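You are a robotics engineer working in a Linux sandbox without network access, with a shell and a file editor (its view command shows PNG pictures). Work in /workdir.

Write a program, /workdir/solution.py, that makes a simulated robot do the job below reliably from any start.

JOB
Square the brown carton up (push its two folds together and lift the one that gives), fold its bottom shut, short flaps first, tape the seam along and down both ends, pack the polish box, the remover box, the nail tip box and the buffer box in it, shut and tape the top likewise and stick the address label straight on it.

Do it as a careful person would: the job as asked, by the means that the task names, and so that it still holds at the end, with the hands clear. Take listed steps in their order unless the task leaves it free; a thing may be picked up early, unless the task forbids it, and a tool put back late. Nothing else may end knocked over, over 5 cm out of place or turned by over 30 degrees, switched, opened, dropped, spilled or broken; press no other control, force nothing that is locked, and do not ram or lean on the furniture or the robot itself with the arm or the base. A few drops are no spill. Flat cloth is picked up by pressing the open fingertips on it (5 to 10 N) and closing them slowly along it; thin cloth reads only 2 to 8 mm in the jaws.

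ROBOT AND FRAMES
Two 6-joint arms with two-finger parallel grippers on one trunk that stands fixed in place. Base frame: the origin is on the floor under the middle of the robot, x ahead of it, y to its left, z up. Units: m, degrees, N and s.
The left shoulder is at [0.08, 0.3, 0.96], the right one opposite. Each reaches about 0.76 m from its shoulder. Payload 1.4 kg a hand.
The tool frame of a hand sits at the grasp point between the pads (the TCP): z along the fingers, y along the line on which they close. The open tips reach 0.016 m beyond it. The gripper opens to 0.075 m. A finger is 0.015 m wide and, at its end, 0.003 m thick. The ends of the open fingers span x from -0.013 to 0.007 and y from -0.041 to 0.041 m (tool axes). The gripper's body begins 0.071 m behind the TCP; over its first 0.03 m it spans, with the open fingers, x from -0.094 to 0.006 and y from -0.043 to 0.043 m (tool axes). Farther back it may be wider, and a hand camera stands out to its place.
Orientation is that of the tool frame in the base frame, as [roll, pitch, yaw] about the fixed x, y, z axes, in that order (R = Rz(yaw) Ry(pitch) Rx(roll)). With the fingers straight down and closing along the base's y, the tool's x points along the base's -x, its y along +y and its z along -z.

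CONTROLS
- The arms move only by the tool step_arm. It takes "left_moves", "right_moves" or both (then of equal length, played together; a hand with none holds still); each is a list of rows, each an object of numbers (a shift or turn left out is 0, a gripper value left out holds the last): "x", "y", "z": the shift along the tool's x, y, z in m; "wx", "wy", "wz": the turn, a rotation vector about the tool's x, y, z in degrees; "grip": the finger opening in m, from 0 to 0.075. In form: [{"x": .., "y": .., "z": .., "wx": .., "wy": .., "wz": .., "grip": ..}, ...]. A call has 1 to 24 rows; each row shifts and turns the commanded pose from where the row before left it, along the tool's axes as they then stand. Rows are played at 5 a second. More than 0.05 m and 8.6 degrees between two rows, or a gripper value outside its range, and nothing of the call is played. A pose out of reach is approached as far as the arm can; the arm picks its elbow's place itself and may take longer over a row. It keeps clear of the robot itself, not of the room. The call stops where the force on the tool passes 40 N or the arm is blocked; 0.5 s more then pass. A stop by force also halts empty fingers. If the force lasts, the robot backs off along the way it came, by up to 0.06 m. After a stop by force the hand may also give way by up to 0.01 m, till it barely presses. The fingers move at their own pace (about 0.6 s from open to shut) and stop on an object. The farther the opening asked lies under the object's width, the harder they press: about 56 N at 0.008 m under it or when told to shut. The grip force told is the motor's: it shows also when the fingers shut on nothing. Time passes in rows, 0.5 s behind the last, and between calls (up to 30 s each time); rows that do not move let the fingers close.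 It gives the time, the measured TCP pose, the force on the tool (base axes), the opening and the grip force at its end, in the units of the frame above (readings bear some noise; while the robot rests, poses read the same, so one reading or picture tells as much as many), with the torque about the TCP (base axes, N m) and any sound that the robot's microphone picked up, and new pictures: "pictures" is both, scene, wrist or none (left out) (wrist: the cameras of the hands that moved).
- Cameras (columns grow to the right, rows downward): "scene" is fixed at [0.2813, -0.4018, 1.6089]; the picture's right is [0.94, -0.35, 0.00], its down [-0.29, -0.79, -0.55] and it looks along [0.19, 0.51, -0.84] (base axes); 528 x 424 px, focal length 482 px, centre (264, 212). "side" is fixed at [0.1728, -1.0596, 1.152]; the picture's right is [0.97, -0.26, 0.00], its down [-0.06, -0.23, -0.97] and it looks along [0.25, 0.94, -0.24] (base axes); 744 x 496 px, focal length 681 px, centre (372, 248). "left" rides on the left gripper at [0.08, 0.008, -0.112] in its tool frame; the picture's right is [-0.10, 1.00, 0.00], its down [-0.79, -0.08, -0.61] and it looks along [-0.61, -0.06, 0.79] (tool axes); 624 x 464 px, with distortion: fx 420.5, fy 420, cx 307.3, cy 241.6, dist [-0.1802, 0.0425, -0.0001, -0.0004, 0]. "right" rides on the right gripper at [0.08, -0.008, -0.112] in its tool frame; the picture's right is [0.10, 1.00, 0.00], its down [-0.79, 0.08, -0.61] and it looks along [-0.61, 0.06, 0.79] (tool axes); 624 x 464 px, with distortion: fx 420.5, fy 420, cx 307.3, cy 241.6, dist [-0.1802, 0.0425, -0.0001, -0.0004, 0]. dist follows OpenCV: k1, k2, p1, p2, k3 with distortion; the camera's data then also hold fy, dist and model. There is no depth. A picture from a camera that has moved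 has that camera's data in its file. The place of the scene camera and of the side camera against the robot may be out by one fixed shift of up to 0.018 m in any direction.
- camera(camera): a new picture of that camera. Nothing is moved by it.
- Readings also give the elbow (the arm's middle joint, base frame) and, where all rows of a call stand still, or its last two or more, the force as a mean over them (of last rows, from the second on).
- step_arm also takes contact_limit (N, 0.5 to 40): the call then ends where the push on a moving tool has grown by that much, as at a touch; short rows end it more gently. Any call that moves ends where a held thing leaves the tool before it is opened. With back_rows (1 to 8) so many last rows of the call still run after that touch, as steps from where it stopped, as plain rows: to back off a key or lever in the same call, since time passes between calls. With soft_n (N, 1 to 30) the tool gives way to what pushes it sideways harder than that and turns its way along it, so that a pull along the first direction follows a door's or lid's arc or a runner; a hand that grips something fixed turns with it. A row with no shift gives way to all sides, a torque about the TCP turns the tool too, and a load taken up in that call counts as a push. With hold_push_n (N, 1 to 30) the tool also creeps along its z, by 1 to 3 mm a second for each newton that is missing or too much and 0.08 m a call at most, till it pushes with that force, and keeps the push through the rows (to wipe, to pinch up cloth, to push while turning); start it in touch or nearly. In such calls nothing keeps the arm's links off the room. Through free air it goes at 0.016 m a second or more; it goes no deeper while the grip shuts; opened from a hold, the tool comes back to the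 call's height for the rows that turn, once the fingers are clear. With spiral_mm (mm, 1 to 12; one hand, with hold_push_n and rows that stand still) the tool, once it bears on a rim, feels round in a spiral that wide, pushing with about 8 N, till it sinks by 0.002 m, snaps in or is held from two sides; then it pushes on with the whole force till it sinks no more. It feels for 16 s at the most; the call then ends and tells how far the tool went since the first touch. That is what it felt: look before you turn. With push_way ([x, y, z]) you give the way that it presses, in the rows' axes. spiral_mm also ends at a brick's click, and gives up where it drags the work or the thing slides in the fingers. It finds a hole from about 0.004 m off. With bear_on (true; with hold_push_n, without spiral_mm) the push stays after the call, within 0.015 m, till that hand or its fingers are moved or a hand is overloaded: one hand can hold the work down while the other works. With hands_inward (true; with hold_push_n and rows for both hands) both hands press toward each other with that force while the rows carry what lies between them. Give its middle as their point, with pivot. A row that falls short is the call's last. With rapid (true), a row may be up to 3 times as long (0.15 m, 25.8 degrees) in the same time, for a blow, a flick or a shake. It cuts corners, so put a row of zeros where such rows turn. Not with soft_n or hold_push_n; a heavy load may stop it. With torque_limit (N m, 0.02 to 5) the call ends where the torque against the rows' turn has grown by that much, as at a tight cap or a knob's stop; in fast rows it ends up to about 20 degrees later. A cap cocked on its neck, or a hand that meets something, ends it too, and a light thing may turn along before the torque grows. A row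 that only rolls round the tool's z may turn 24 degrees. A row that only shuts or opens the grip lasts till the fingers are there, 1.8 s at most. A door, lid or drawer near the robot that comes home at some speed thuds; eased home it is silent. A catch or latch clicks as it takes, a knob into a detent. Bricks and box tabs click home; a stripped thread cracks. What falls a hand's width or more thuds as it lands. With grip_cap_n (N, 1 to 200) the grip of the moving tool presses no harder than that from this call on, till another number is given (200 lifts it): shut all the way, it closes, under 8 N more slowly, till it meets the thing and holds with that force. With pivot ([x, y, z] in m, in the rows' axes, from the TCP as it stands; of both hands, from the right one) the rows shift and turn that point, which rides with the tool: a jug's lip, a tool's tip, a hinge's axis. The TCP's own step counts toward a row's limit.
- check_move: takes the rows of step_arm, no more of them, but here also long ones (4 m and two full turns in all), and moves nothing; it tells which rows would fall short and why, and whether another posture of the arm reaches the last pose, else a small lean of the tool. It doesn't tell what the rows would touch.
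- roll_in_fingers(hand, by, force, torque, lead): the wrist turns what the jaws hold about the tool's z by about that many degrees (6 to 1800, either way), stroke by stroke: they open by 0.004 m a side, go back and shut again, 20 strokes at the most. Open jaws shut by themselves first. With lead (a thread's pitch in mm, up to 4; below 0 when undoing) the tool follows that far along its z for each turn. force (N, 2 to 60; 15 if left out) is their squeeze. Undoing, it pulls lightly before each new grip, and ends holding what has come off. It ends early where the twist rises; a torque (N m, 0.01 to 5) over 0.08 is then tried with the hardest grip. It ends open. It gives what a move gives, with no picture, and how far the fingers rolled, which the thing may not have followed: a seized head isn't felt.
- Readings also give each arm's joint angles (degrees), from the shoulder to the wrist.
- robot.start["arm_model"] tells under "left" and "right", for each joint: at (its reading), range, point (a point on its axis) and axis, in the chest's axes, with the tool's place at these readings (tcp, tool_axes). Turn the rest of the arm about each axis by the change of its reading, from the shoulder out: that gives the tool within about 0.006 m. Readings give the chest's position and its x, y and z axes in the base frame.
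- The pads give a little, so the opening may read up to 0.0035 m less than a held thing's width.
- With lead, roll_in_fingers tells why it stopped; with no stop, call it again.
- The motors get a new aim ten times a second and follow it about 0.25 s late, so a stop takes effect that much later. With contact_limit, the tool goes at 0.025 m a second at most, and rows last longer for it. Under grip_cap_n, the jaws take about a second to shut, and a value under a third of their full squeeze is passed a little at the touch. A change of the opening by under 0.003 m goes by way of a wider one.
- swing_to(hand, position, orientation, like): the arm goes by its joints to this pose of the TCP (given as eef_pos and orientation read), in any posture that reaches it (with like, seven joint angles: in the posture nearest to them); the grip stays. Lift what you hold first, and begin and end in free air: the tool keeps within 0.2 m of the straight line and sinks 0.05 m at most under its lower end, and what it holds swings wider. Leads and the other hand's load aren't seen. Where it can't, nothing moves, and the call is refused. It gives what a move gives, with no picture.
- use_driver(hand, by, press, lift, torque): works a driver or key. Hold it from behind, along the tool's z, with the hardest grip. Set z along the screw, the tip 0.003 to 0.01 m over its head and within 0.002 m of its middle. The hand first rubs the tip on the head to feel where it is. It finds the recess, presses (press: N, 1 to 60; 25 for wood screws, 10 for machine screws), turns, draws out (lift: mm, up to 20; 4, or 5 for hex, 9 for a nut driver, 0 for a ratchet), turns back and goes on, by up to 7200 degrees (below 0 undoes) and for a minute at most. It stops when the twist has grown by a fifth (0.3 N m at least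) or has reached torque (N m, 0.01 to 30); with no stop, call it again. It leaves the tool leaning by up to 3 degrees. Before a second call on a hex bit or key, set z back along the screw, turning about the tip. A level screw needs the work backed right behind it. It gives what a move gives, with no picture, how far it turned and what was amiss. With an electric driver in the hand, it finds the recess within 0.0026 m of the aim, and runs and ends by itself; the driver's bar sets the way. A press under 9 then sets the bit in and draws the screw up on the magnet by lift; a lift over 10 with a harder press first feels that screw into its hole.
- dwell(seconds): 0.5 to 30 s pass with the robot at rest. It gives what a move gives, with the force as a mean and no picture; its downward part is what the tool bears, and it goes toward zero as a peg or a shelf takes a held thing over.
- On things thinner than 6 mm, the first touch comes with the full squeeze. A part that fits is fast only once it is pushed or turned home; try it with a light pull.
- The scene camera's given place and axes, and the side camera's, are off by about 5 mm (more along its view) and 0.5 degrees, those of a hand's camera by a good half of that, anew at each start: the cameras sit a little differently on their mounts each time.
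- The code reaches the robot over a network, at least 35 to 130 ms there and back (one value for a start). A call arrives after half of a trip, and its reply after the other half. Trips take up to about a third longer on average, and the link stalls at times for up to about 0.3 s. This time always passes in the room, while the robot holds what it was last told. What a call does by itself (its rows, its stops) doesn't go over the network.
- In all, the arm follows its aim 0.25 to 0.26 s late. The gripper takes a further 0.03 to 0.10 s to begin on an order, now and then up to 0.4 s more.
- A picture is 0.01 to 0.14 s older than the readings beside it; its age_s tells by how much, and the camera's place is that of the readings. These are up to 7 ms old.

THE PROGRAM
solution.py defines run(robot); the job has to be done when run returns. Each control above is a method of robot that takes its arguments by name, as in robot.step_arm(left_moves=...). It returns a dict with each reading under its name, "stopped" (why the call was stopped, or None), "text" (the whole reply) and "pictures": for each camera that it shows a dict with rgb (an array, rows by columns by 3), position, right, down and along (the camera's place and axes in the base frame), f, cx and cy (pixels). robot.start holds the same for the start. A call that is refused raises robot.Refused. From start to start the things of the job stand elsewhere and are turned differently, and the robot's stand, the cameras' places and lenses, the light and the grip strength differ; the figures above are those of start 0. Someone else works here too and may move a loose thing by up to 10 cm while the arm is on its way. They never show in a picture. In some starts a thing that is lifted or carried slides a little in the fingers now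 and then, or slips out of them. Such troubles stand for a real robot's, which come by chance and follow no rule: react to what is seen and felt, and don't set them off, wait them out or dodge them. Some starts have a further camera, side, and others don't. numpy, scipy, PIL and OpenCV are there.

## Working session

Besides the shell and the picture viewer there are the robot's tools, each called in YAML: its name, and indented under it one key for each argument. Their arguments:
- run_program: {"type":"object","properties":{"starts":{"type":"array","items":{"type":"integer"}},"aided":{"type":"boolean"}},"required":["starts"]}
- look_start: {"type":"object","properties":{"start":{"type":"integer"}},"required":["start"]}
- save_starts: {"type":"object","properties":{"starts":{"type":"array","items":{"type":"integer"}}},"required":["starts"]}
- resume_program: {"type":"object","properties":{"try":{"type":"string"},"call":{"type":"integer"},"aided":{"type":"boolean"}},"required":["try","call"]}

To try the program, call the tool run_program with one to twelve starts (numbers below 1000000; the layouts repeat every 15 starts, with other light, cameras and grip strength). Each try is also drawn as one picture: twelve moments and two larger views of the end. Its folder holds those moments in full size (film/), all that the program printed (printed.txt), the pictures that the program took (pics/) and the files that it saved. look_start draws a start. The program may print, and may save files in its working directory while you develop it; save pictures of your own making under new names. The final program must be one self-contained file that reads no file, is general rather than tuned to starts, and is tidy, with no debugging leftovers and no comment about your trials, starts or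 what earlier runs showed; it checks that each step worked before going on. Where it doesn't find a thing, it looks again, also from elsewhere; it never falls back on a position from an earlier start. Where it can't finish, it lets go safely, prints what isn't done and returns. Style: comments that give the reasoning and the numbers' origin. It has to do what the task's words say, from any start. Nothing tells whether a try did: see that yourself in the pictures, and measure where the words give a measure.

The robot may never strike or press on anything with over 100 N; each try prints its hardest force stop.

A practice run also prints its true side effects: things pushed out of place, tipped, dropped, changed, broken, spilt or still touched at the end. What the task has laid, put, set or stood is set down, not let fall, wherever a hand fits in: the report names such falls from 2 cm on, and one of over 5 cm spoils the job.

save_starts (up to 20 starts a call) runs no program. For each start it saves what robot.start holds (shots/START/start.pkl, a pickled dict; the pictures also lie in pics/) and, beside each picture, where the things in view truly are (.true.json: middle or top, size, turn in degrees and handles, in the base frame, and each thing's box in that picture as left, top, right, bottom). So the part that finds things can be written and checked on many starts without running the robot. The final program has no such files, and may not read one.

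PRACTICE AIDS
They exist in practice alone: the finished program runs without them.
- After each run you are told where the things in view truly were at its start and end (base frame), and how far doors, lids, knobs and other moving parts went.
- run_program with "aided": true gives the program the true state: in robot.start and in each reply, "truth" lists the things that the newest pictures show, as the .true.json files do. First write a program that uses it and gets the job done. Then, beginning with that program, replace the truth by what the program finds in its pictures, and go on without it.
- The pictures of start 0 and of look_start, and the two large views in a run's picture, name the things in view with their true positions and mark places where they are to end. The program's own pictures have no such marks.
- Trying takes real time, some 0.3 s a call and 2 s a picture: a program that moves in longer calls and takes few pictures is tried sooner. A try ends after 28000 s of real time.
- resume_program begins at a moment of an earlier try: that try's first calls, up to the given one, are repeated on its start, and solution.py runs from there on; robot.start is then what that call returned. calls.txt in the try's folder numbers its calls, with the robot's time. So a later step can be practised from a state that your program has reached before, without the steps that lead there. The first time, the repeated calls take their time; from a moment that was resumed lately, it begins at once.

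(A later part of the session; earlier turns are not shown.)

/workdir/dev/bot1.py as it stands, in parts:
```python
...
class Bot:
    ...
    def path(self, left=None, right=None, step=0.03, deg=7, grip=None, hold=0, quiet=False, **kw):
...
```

```bash
cd /workdir; cat runs/096_start1*/printed.txt | head; cat dev/x25.py; python3 dev/x25.py 096 103 104 105 106 107 108; cp v/a.png v/t1.png; python3 dev/x25.py 096 109 110 111 112 113 114; cp v/a.png v/t2.png
```

```text
"""x25.py RUN start...: the tape inspections of clean runs -> v/a.png"""
import sys,glob,numpy as np
from PIL import Image, ImageDraw
tiles=[]
for s in sys.argv[2:]:
    P={int(f.split('/')[-1].split('_')[0]):f for f in glob.glob('runs/%s_start%s/pics/*.png'%(sys.argv[1],s))}
    k=lambda n:P.get(n,'_x.png').split('_')[-1][:-4]
    ns=[n for n in sorted(P) if n>60 and k(n)=='left' and k(n+1)=='right' and k(n+2)!='scene' and k(n-1)!='scene']
    print(s,ns)
    keep=[n for i,n in enumerate(ns) if i==len(ns)-1 or ns[i+1]-n>200]
    for n in keep:
        for m in (n,n+1):
            a=Image.open(P[m]).convert('RGB').crop((170,40,450,300)).resize((200,186),Image.LANCZOS); ImageDraw.Draw(a).text((3,3),'%s:%d'%(s,m),fill=(255,0,0)); tiles.append(a)
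im=Image.new('RGB',(1600,186*-(-len(tiles)//8)))
for i,a in enumerate(tiles): im.paste(a,(i%8*200,i//8*186))
im.save('v/a.png')
103 [246, 547]
104 [246, 544]
105 [248, 575]
106 [66, 277, 576]
107 [244, 543]
108 [241, 548, 626]
109 [286, 595]
110 [246, 550]
111 [246, 554]
112 [301, 604]
113 [242, 570]
114 [255, 557]
```

View /workdir/v/t1.png

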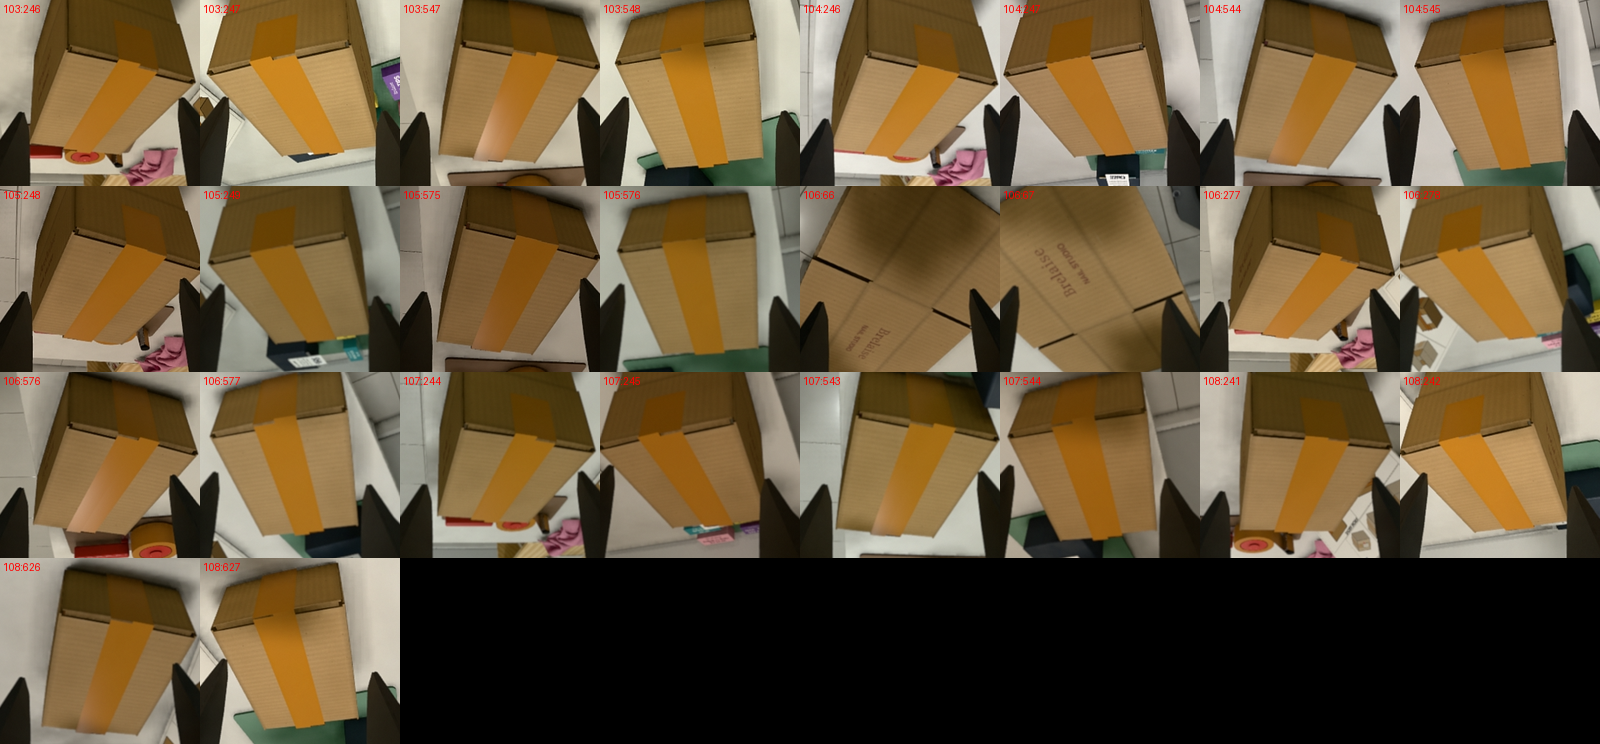

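View /workdir/v/t2.png

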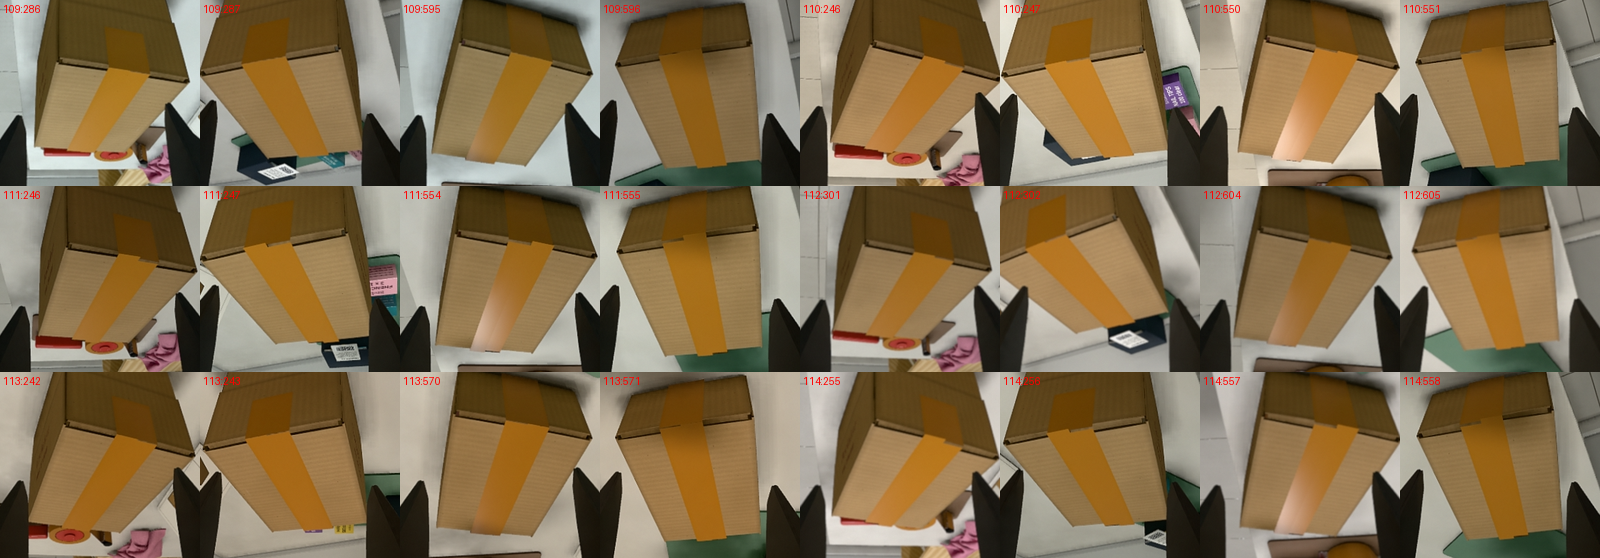

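```bash
cd /workdir && cmp solution.py final_096.py && echo same && python3 -m py_compile solution.py && wc -l solution.py && ls runs | grep 096 && ls runs/096_start103 && ls runs/096_start103/film && ls runs/096_start103/pics | grep -c png && ls runs/096_start103/pics | grep scene.png
```

```text
same
2489 solution.py
096_start103
096_start104
096_start105
096_start106
096_start107
096_start108
096_start109
096_start110
096_start111
096_start112
096_start113
096_start114
calls.txt
film
film.png
pics
printed.txt
solution.py
00_0s.png
01_63s.png
02_111s.png
03_203s.png
04_365s.png
05_495s.png
06_607s.png
07_711s.png
08_813s.png
09_1054s.png
10_1122s.png
11_1223s.png
127
000_scene.png
003_scene.png
004_scene.png
040_scene.png
042_scene.png
050_scene.png
058_scene.png
083_scene.png
087_scene.png
100_scene.png
104_scene.png
154_scene.png
176_scene.png
205_scene.png
250_scene.png
262_scene.png
265_scene.png
277_scene.png
280_scene.png
292_scene.png
313_scene.png
322_scene.png
344_scene.png
353_scene.png
374_scene.png
383_scene.png
404_scene.png
413_scene.png
416_scene.png
461_scene.png
481_scene.png
508_scene.png
557_scene.png
566_scene.png
570_scene.png
```

```bash
cd /workdir && cat > /tmp/m.py <<'E'
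import glob,sys,os
from PIL import Image, ImageDraw
fs=sorted(glob.glob('runs/096_start103/pics/*_scene.png'))[16:]
W,H=396,318
im=Image.new('RGB',(W*5,H*4))
for i,f in enumerate(fs[:20]):
    t=Image.open(f).convert('RGB').resize((W,H))
    ImageDraw.Draw(t).text((4,4),os.path.basename(f),fill=(255,0,0))
    im.paste(t,((i%5)*W,(i//5)*H))
im.save('v/pk0.png')
E
python3 /tmp/m.py; grep -n "camera" runs/096_start103/calls.txt | grep -i scene | tail -20; sed -n 400,425p runs/096_start103/calls.txt | cut -c1-200
```

```text
400 868.5 s step_arm
401 871.8 s step_arm
402 875.0 s step_arm
403 878.2 s step_arm
404 879.5 s step_arm
405 880.7 s step_arm
406 883.1 s step_arm
407 885.7 s step_arm
408 889.1 s step_arm
409 892.3 s step_arm
410 895.6 s step_arm
411 898.8 s step_arm
412 900.0 s step_arm
413 901.3 s step_arm
414 903.6 s step_arm
415 906.2 s step_arm
416 910.0 s step_arm
417 911.9 s step_arm
418 913.5 s step_arm
419 915.3 s step_arm
420 915.4 s camera
421 915.6 s camera
422 917.6 s step_arm
423 919.8 s step_arm
424 919.9 s camera
425 922.0 s step_arm
```

View /workdir/v/pk0.png

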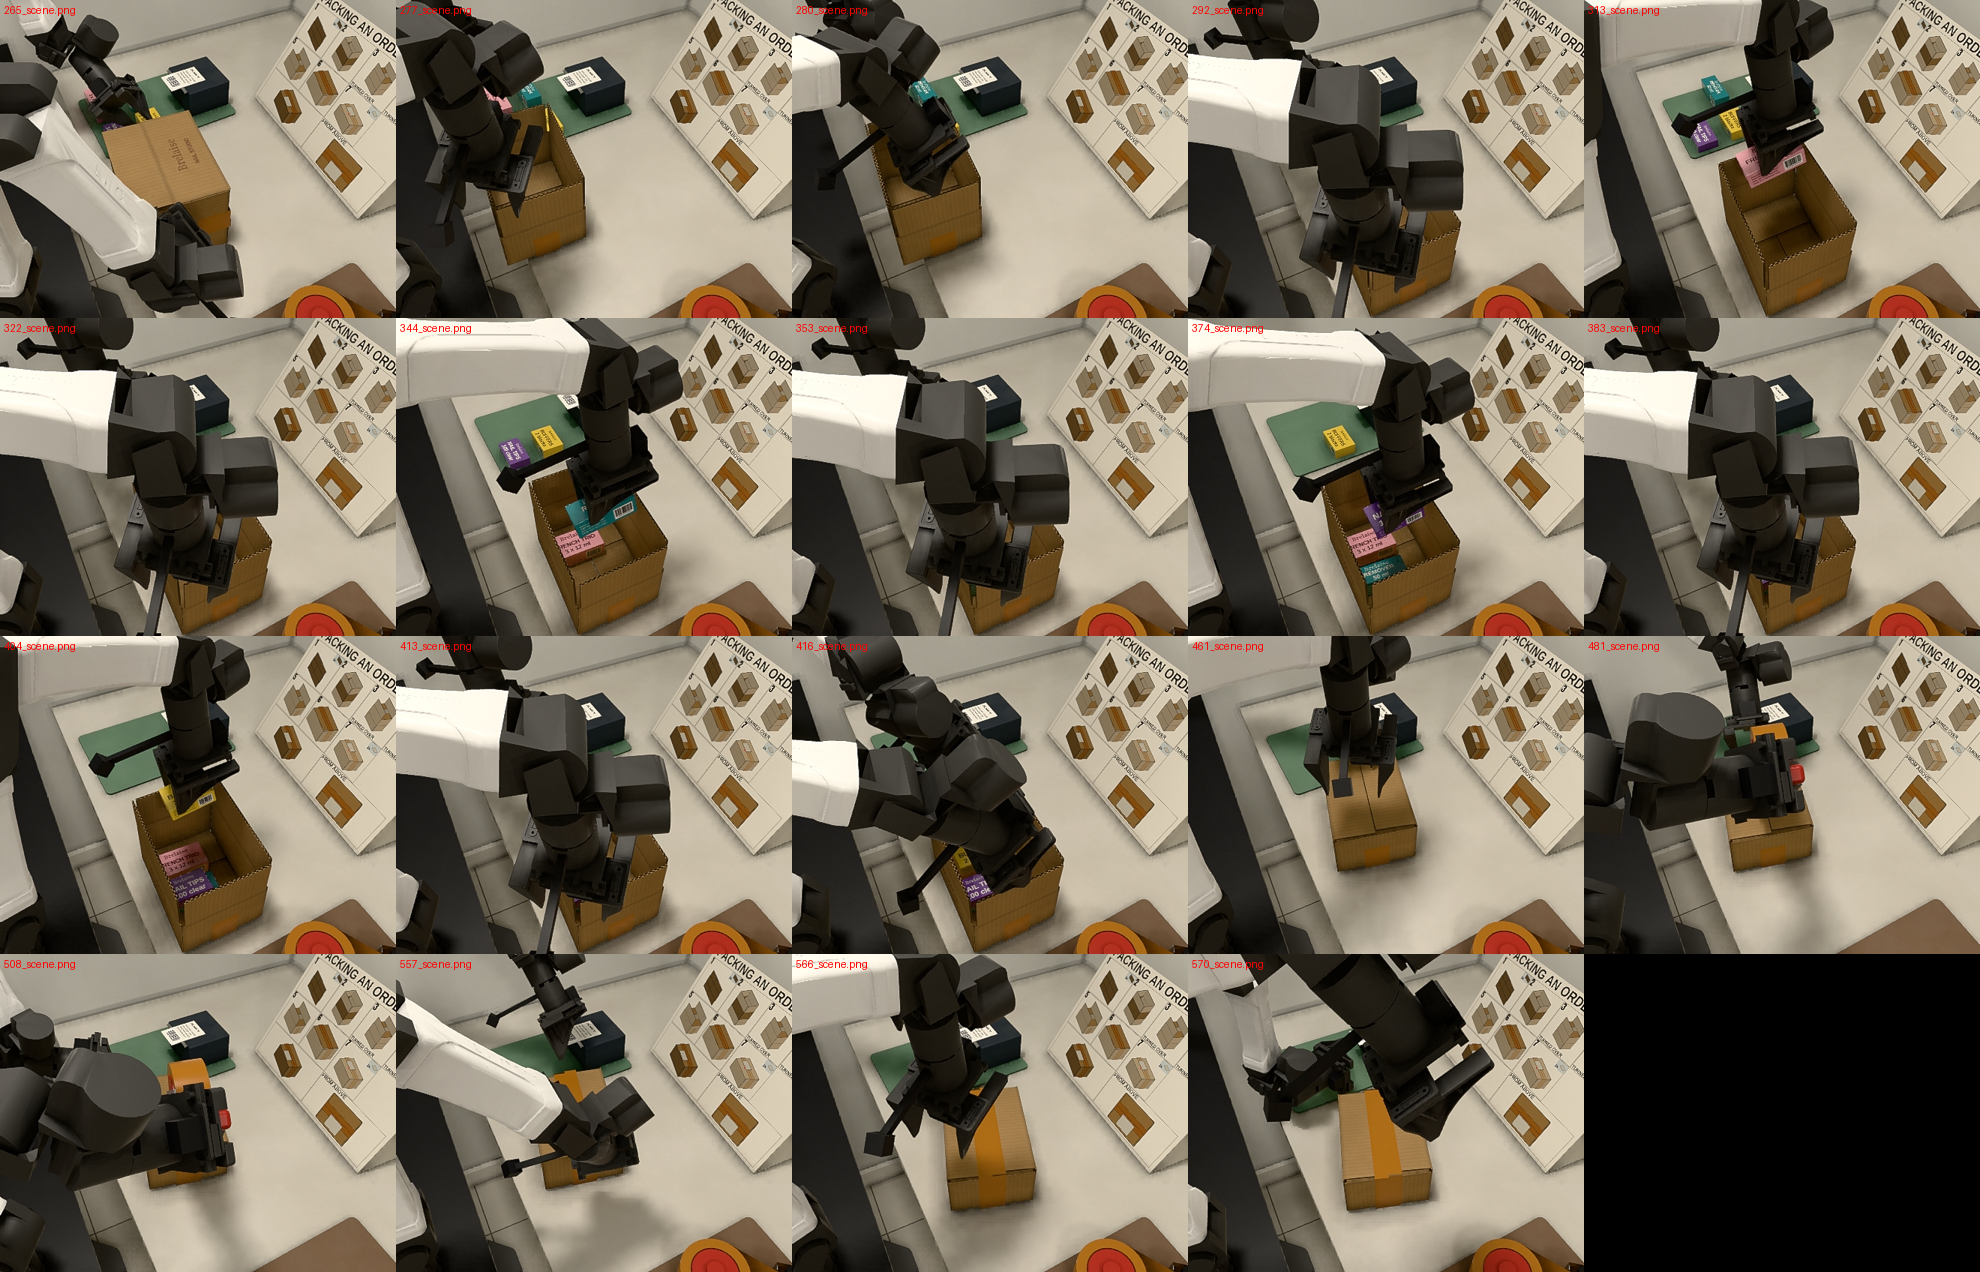

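```bash
cd /workdir && cat > /tmp/m.py <<'E'
import glob,sys,os,json
import numpy as np, cv2
from PIL import Image, ImageDraw
W,H=480,357
im=Image.new('RGB',(W*4,H*3)); en=Image.new('RGB',(W*4,H*3))
for i,s in enumerate(range(103,115)):
    best=None
    for f in sorted(glob.glob(f'runs/096_start{s}/pics/*_right.png')):
        if not os.path.exists(f.replace('_right','_scene')): continue
        n=int(os.path.basename(f).split('_')[0])
        if n<300: continue
        a=np.array(Image.open(f).convert('RGB')); h=cv2.cvtColor(a,cv2.COLOR_RGB2HSV)
        pur=((h[...,0]>120)&(h[...,0]<160)&(h[...,1]>70)&(h[...,2]>40)).sum()
        yel=((h[...,0]>21)&(h[...,0]<34)&(h[...,1]>190)&(h[...,2]>90)).sum()
        sc=min(pur,yel)
        if best is None or sc>best[0]: best=(sc,f)
    t=Image.open(best[1]).convert('RGB').resize((W,H))
    ImageDraw.Draw(t).text((4,4),f'{s} '+os.path.basename(best[1]),fill=(255,0,0))
    im.paste(t,((i%4)*W,(i//4)*H))
    f=sorted(glob.glob(f'runs/096_start{s}/film/*.png'))[-1]
    t=Image.open(f).convert('RGB').resize((W,H))
    ImageDraw.Draw(t).text((4,4),f'{s} '+os.path.basename(f),fill=(255,0,0))
    en.paste(t,((i%4)*W,(i//4)*H))
im.save('v/pk1.png'); en.save('v/pk2.png')
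E
python3 /tmp/m.py; wc -c runs/096_start*/printed.txt; for d in runs/096_start*; do cmp $d/solution.py solution.py; done
```

```text
0 runs/096_start103/printed.txt
0 runs/096_start104/printed.txt
0 runs/096_start105/printed.txt
0 runs/096_start106/printed.txt
0 runs/096_start107/printed.txt
0 runs/096_start108/printed.txt
0 runs/096_start109/printed.txt
0 runs/096_start110/printed.txt
0 runs/096_start111/printed.txt
0 runs/096_start112/printed.txt
0 runs/096_start113/printed.txt
0 runs/096_start114/printed.txt
0 totalTraceback (most recent call last):
  File "/tmp/m.py", line 17, in <module>
    t=Image.open(best[1]).convert('RGB').resize((W,H))
                 ~~~~^^^
TypeError: 'NoneType' object is not subscriptable
```

View /workdir/v/pk1.png

```text
The path /workdir/v/pk1.png does not exist. Please provide a valid path.
```

View /workdir/v/pk2.png

```text
The path /workdir/v/pk2.png does not exist. Please provide a valid path.
```

```bash
cd /workdir && ls runs/096_start103/pics | grep png | awk -F_ '$1>=290 && $1<=465' | tr '\n' ' '; sed -i "/if not os.path.exists/d; s/\*_right.png')):/*.png')):/; s/        if n<300: continue/        if n<300 or 'right' not in f: continue/" /tmp/m.py && python3 /tmp/m.py
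```

```text
290_left.png 291_right.png 292_scene.png 295_left.png 307_right.png 313_scene.png 320_left.png 321_right.png 322_scene.png 325_left.png 338_right.png 344_scene.png 351_left.png 352_right.png 353_scene.png 356_left.png 368_right.png 374_scene.png 381_left.png 382_right.png 383_scene.png 386_left.png 397_right.png 404_scene.png 411_left.png 412_right.png 413_scene.png 416_scene.png 417_left.png 418_right.png 460_right.png 461_scene.png 464_right.png 
```

View /workdir/v/pk1.png

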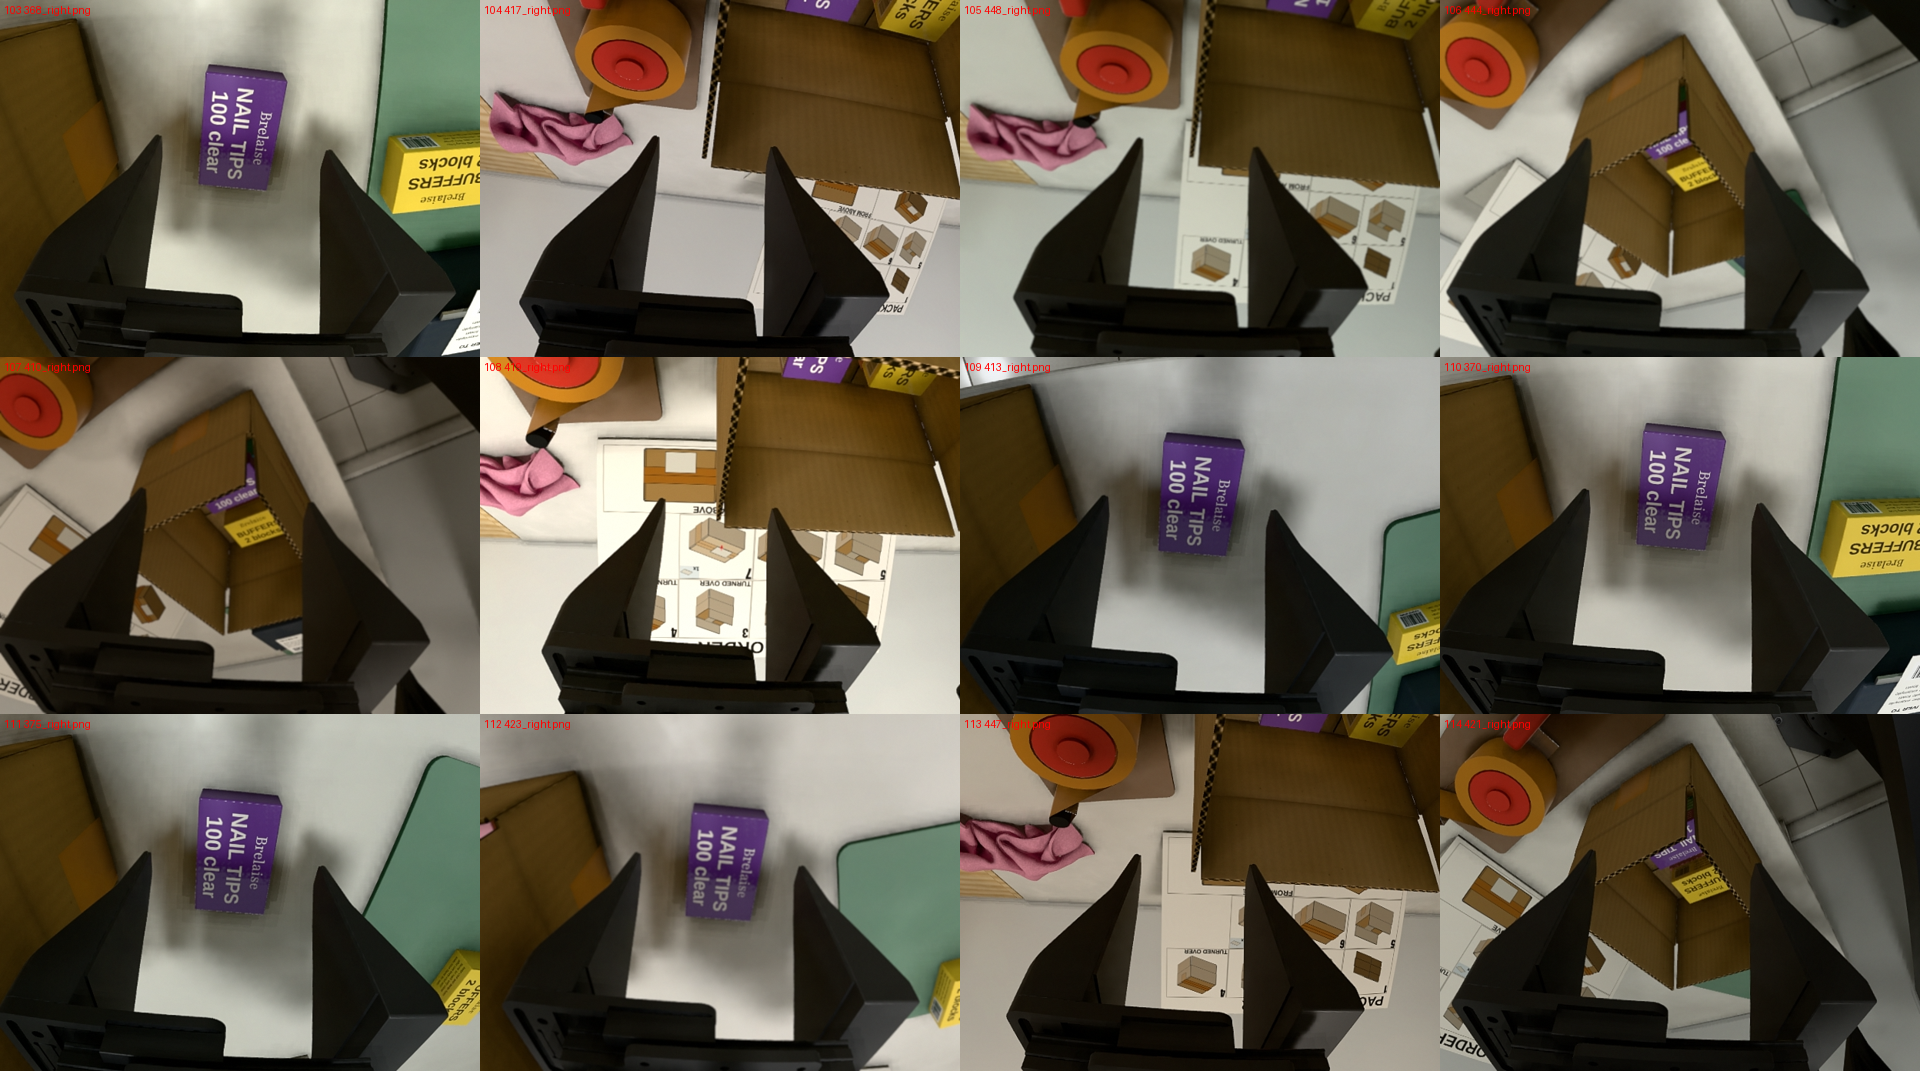

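View /workdir/v/pk2.png

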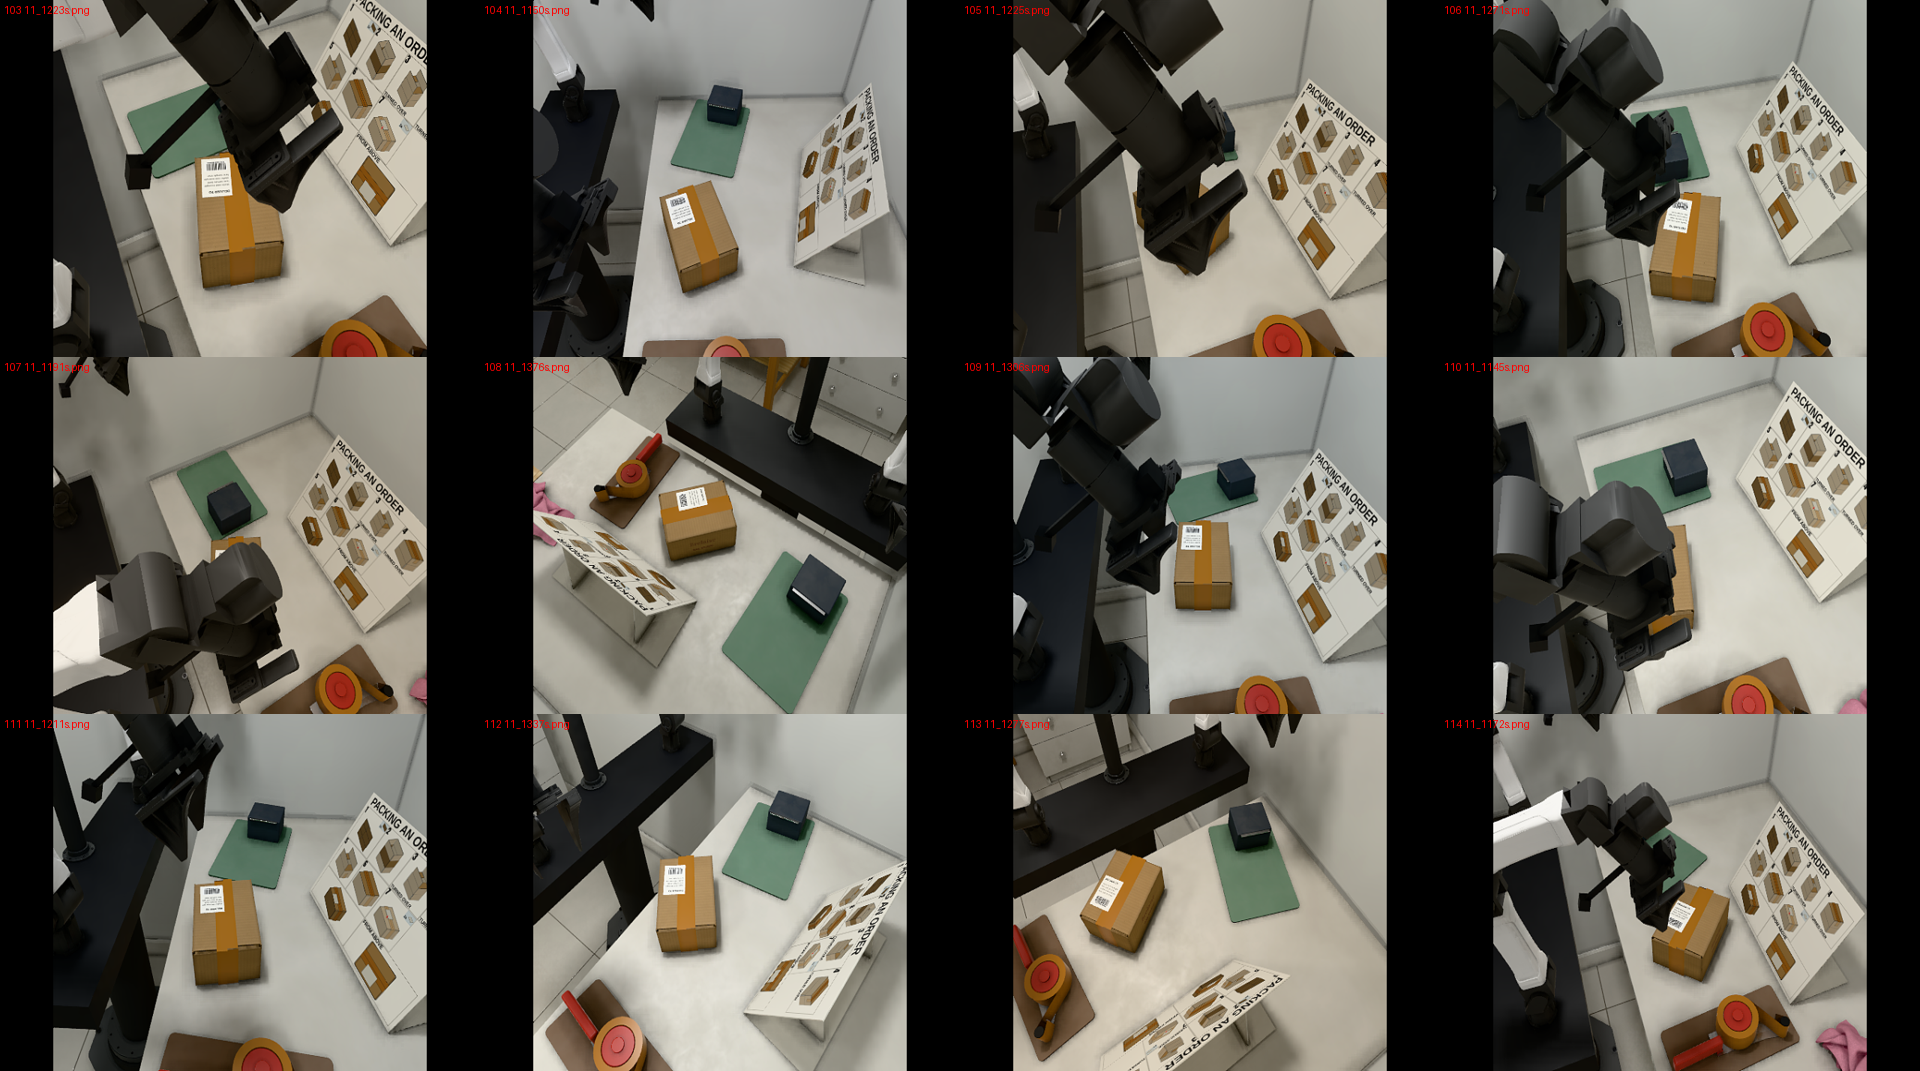

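```bash
cd /workdir && cat > /tmp/m.py <<'E'
import glob,os
from PIL import Image, ImageDraw
W,H=330,245
im=Image.new('RGB',(W*6,H*4))
W2,H2=480,357
en=Image.new('RGB',(W2*4,H2*3))
for i,s in enumerate(range(103,115)):
    d=f'runs/096_start{s}/pics/'
    ex=lambda n,c: os.path.exists(d+f'{n:03d}_{c}.png')
    ns=[n for n in range(280,560) if ex(n,'scene') and ex(n-1,'right') and ex(n-2,'left')]
    print(s,ns)
    n=ns[-1]
    for k,f in enumerate([f'{n-2:03d}_left.png',f'{n-1:03d}_right.png']):
        t=Image.open(d+f).convert('RGB').resize((W,H)); ImageDraw.Draw(t).text((4,4),f'{s} {f}',fill=(255,0,0))
        j=2*i+k; im.paste(t,((j%6)*W,(j//6)*H))
    f=sorted([g for g in glob.glob(d+'*.png') if 'left' in g or 'right' in g])[-1]
    t=Image.open(f).convert('RGB').resize((W2,H2)); ImageDraw.Draw(t).text((4,4),f'{s} '+os.path.basename(f),fill=(255,0,0))
    en.paste(t,((i%4)*W2,(i//4)*H2))
im.save('v/pk3.png'); en.save('v/pk4.png')
E
python3 /tmp/m.py
```

```text
103 [292, 322, 353, 383, 413]
104 [292, 322, 352, 382, 412]
105 [294, 326, 358, 381, 412, 443]
106 [294, 309, 324, 355, 385, 415, 445]
107 [290, 321, 351, 381, 411]
108 [288, 321, 351, 383, 414]
109 [303, 318, 333, 365, 399, 429, 459]
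110 [293, 324, 355, 385, 415]
111 [293, 329, 360, 391, 421]
112 [319, 334, 349, 379, 409, 439, 469]
113 [289, 304, 319, 350, 381, 412, 442]
114 [287, 302, 332, 362, 392, 422]
```

View /workdir/v/pk3.png

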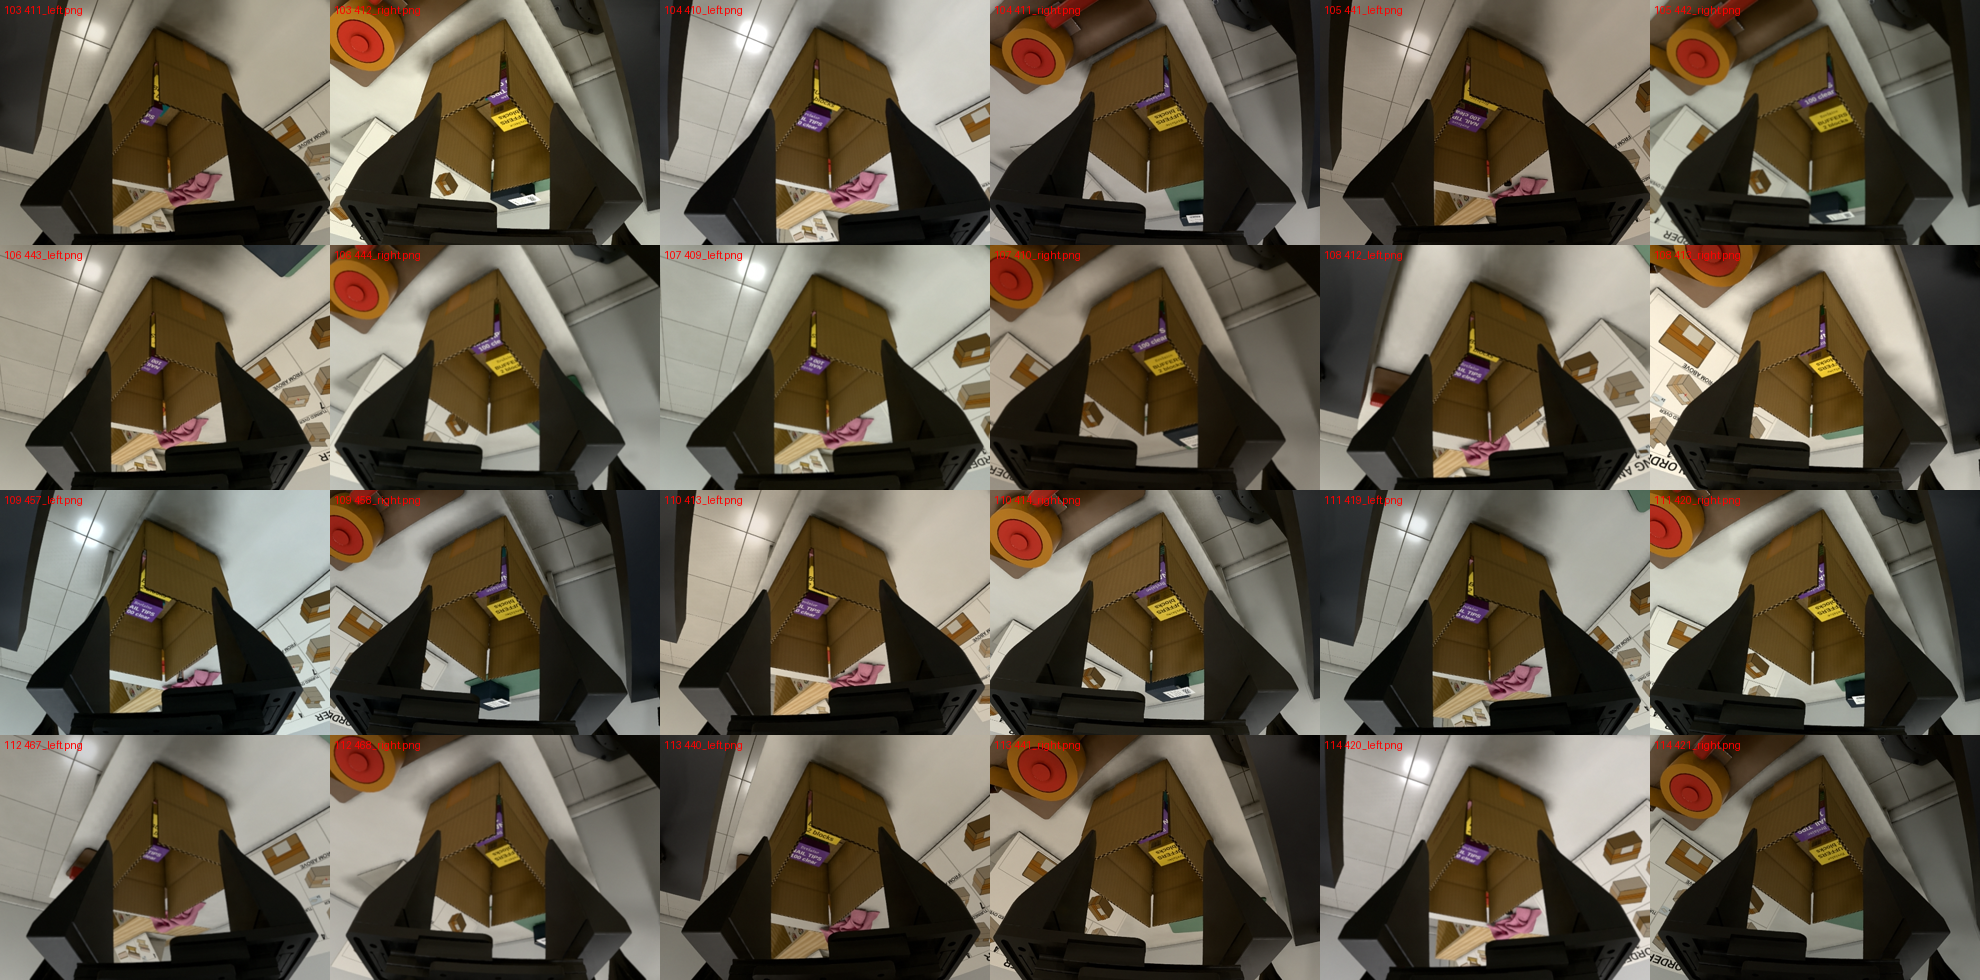

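View /workdir/v/pk4.png

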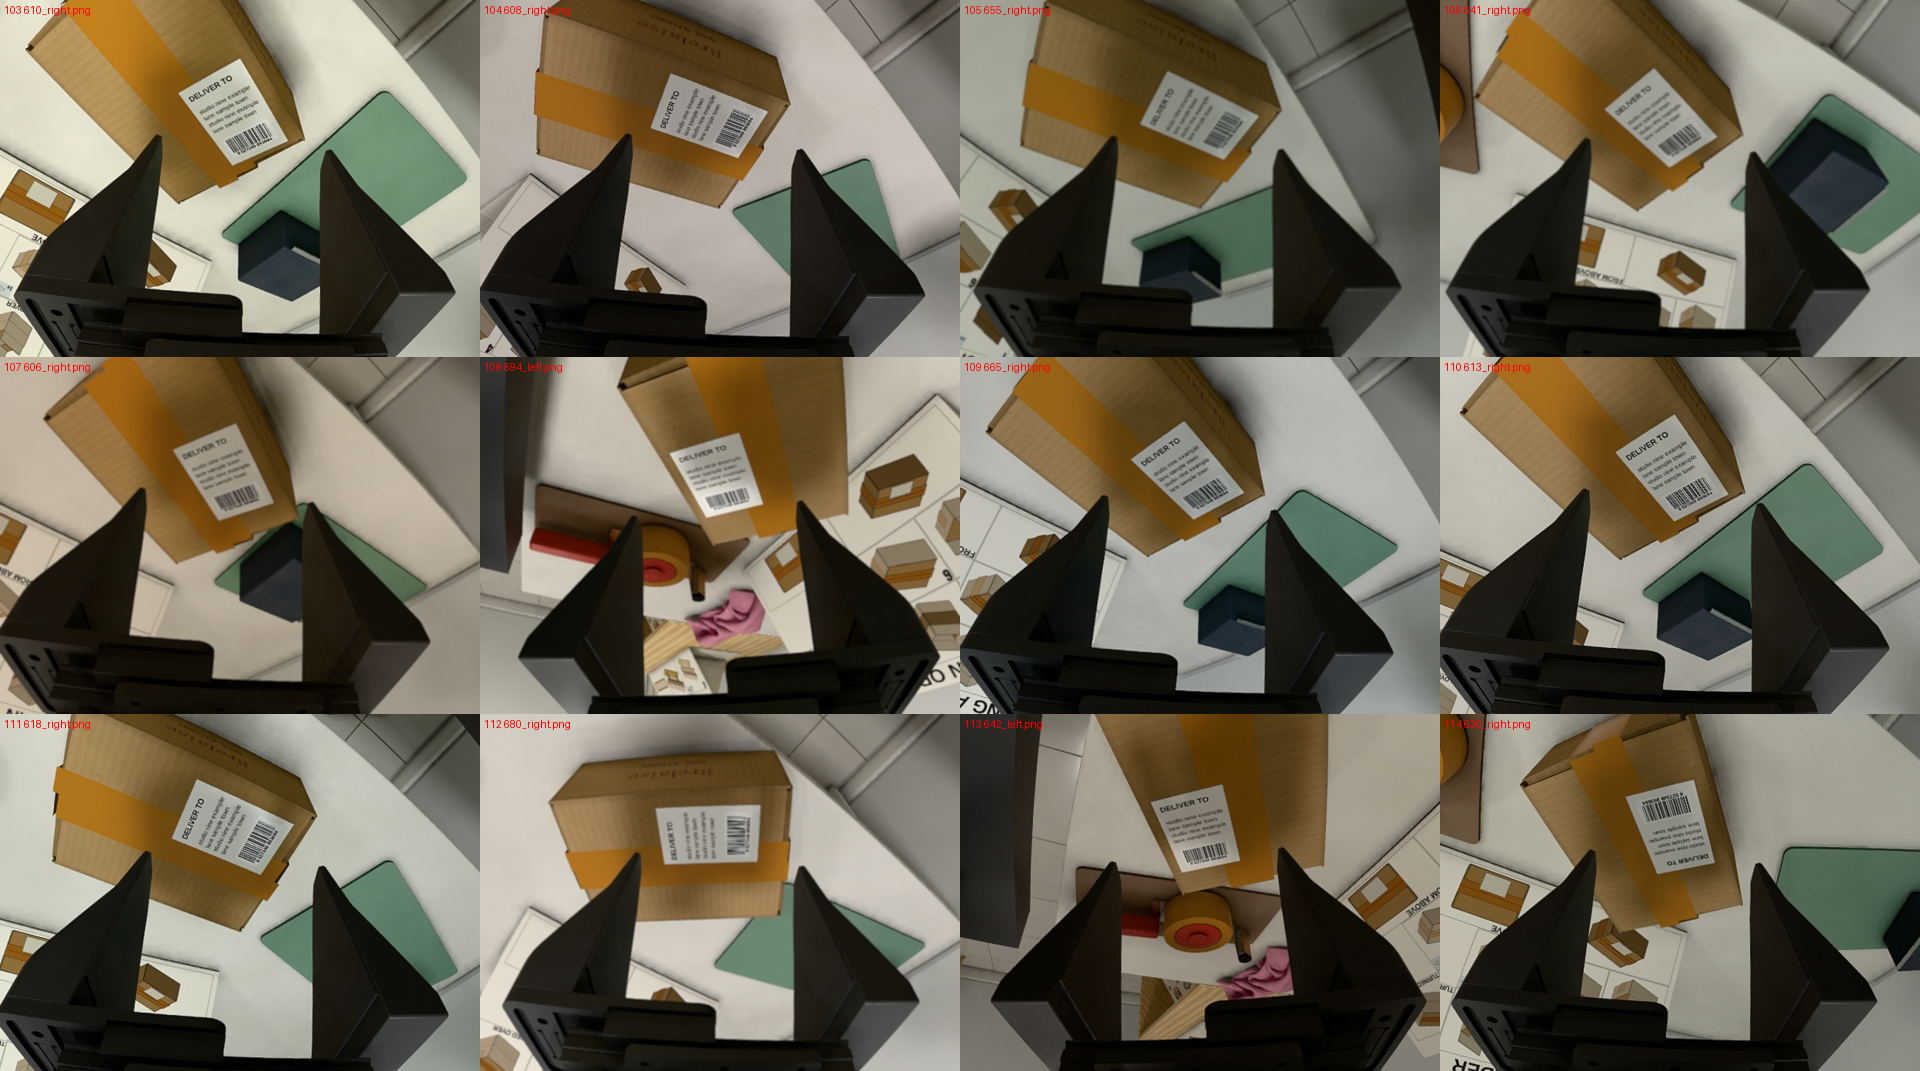

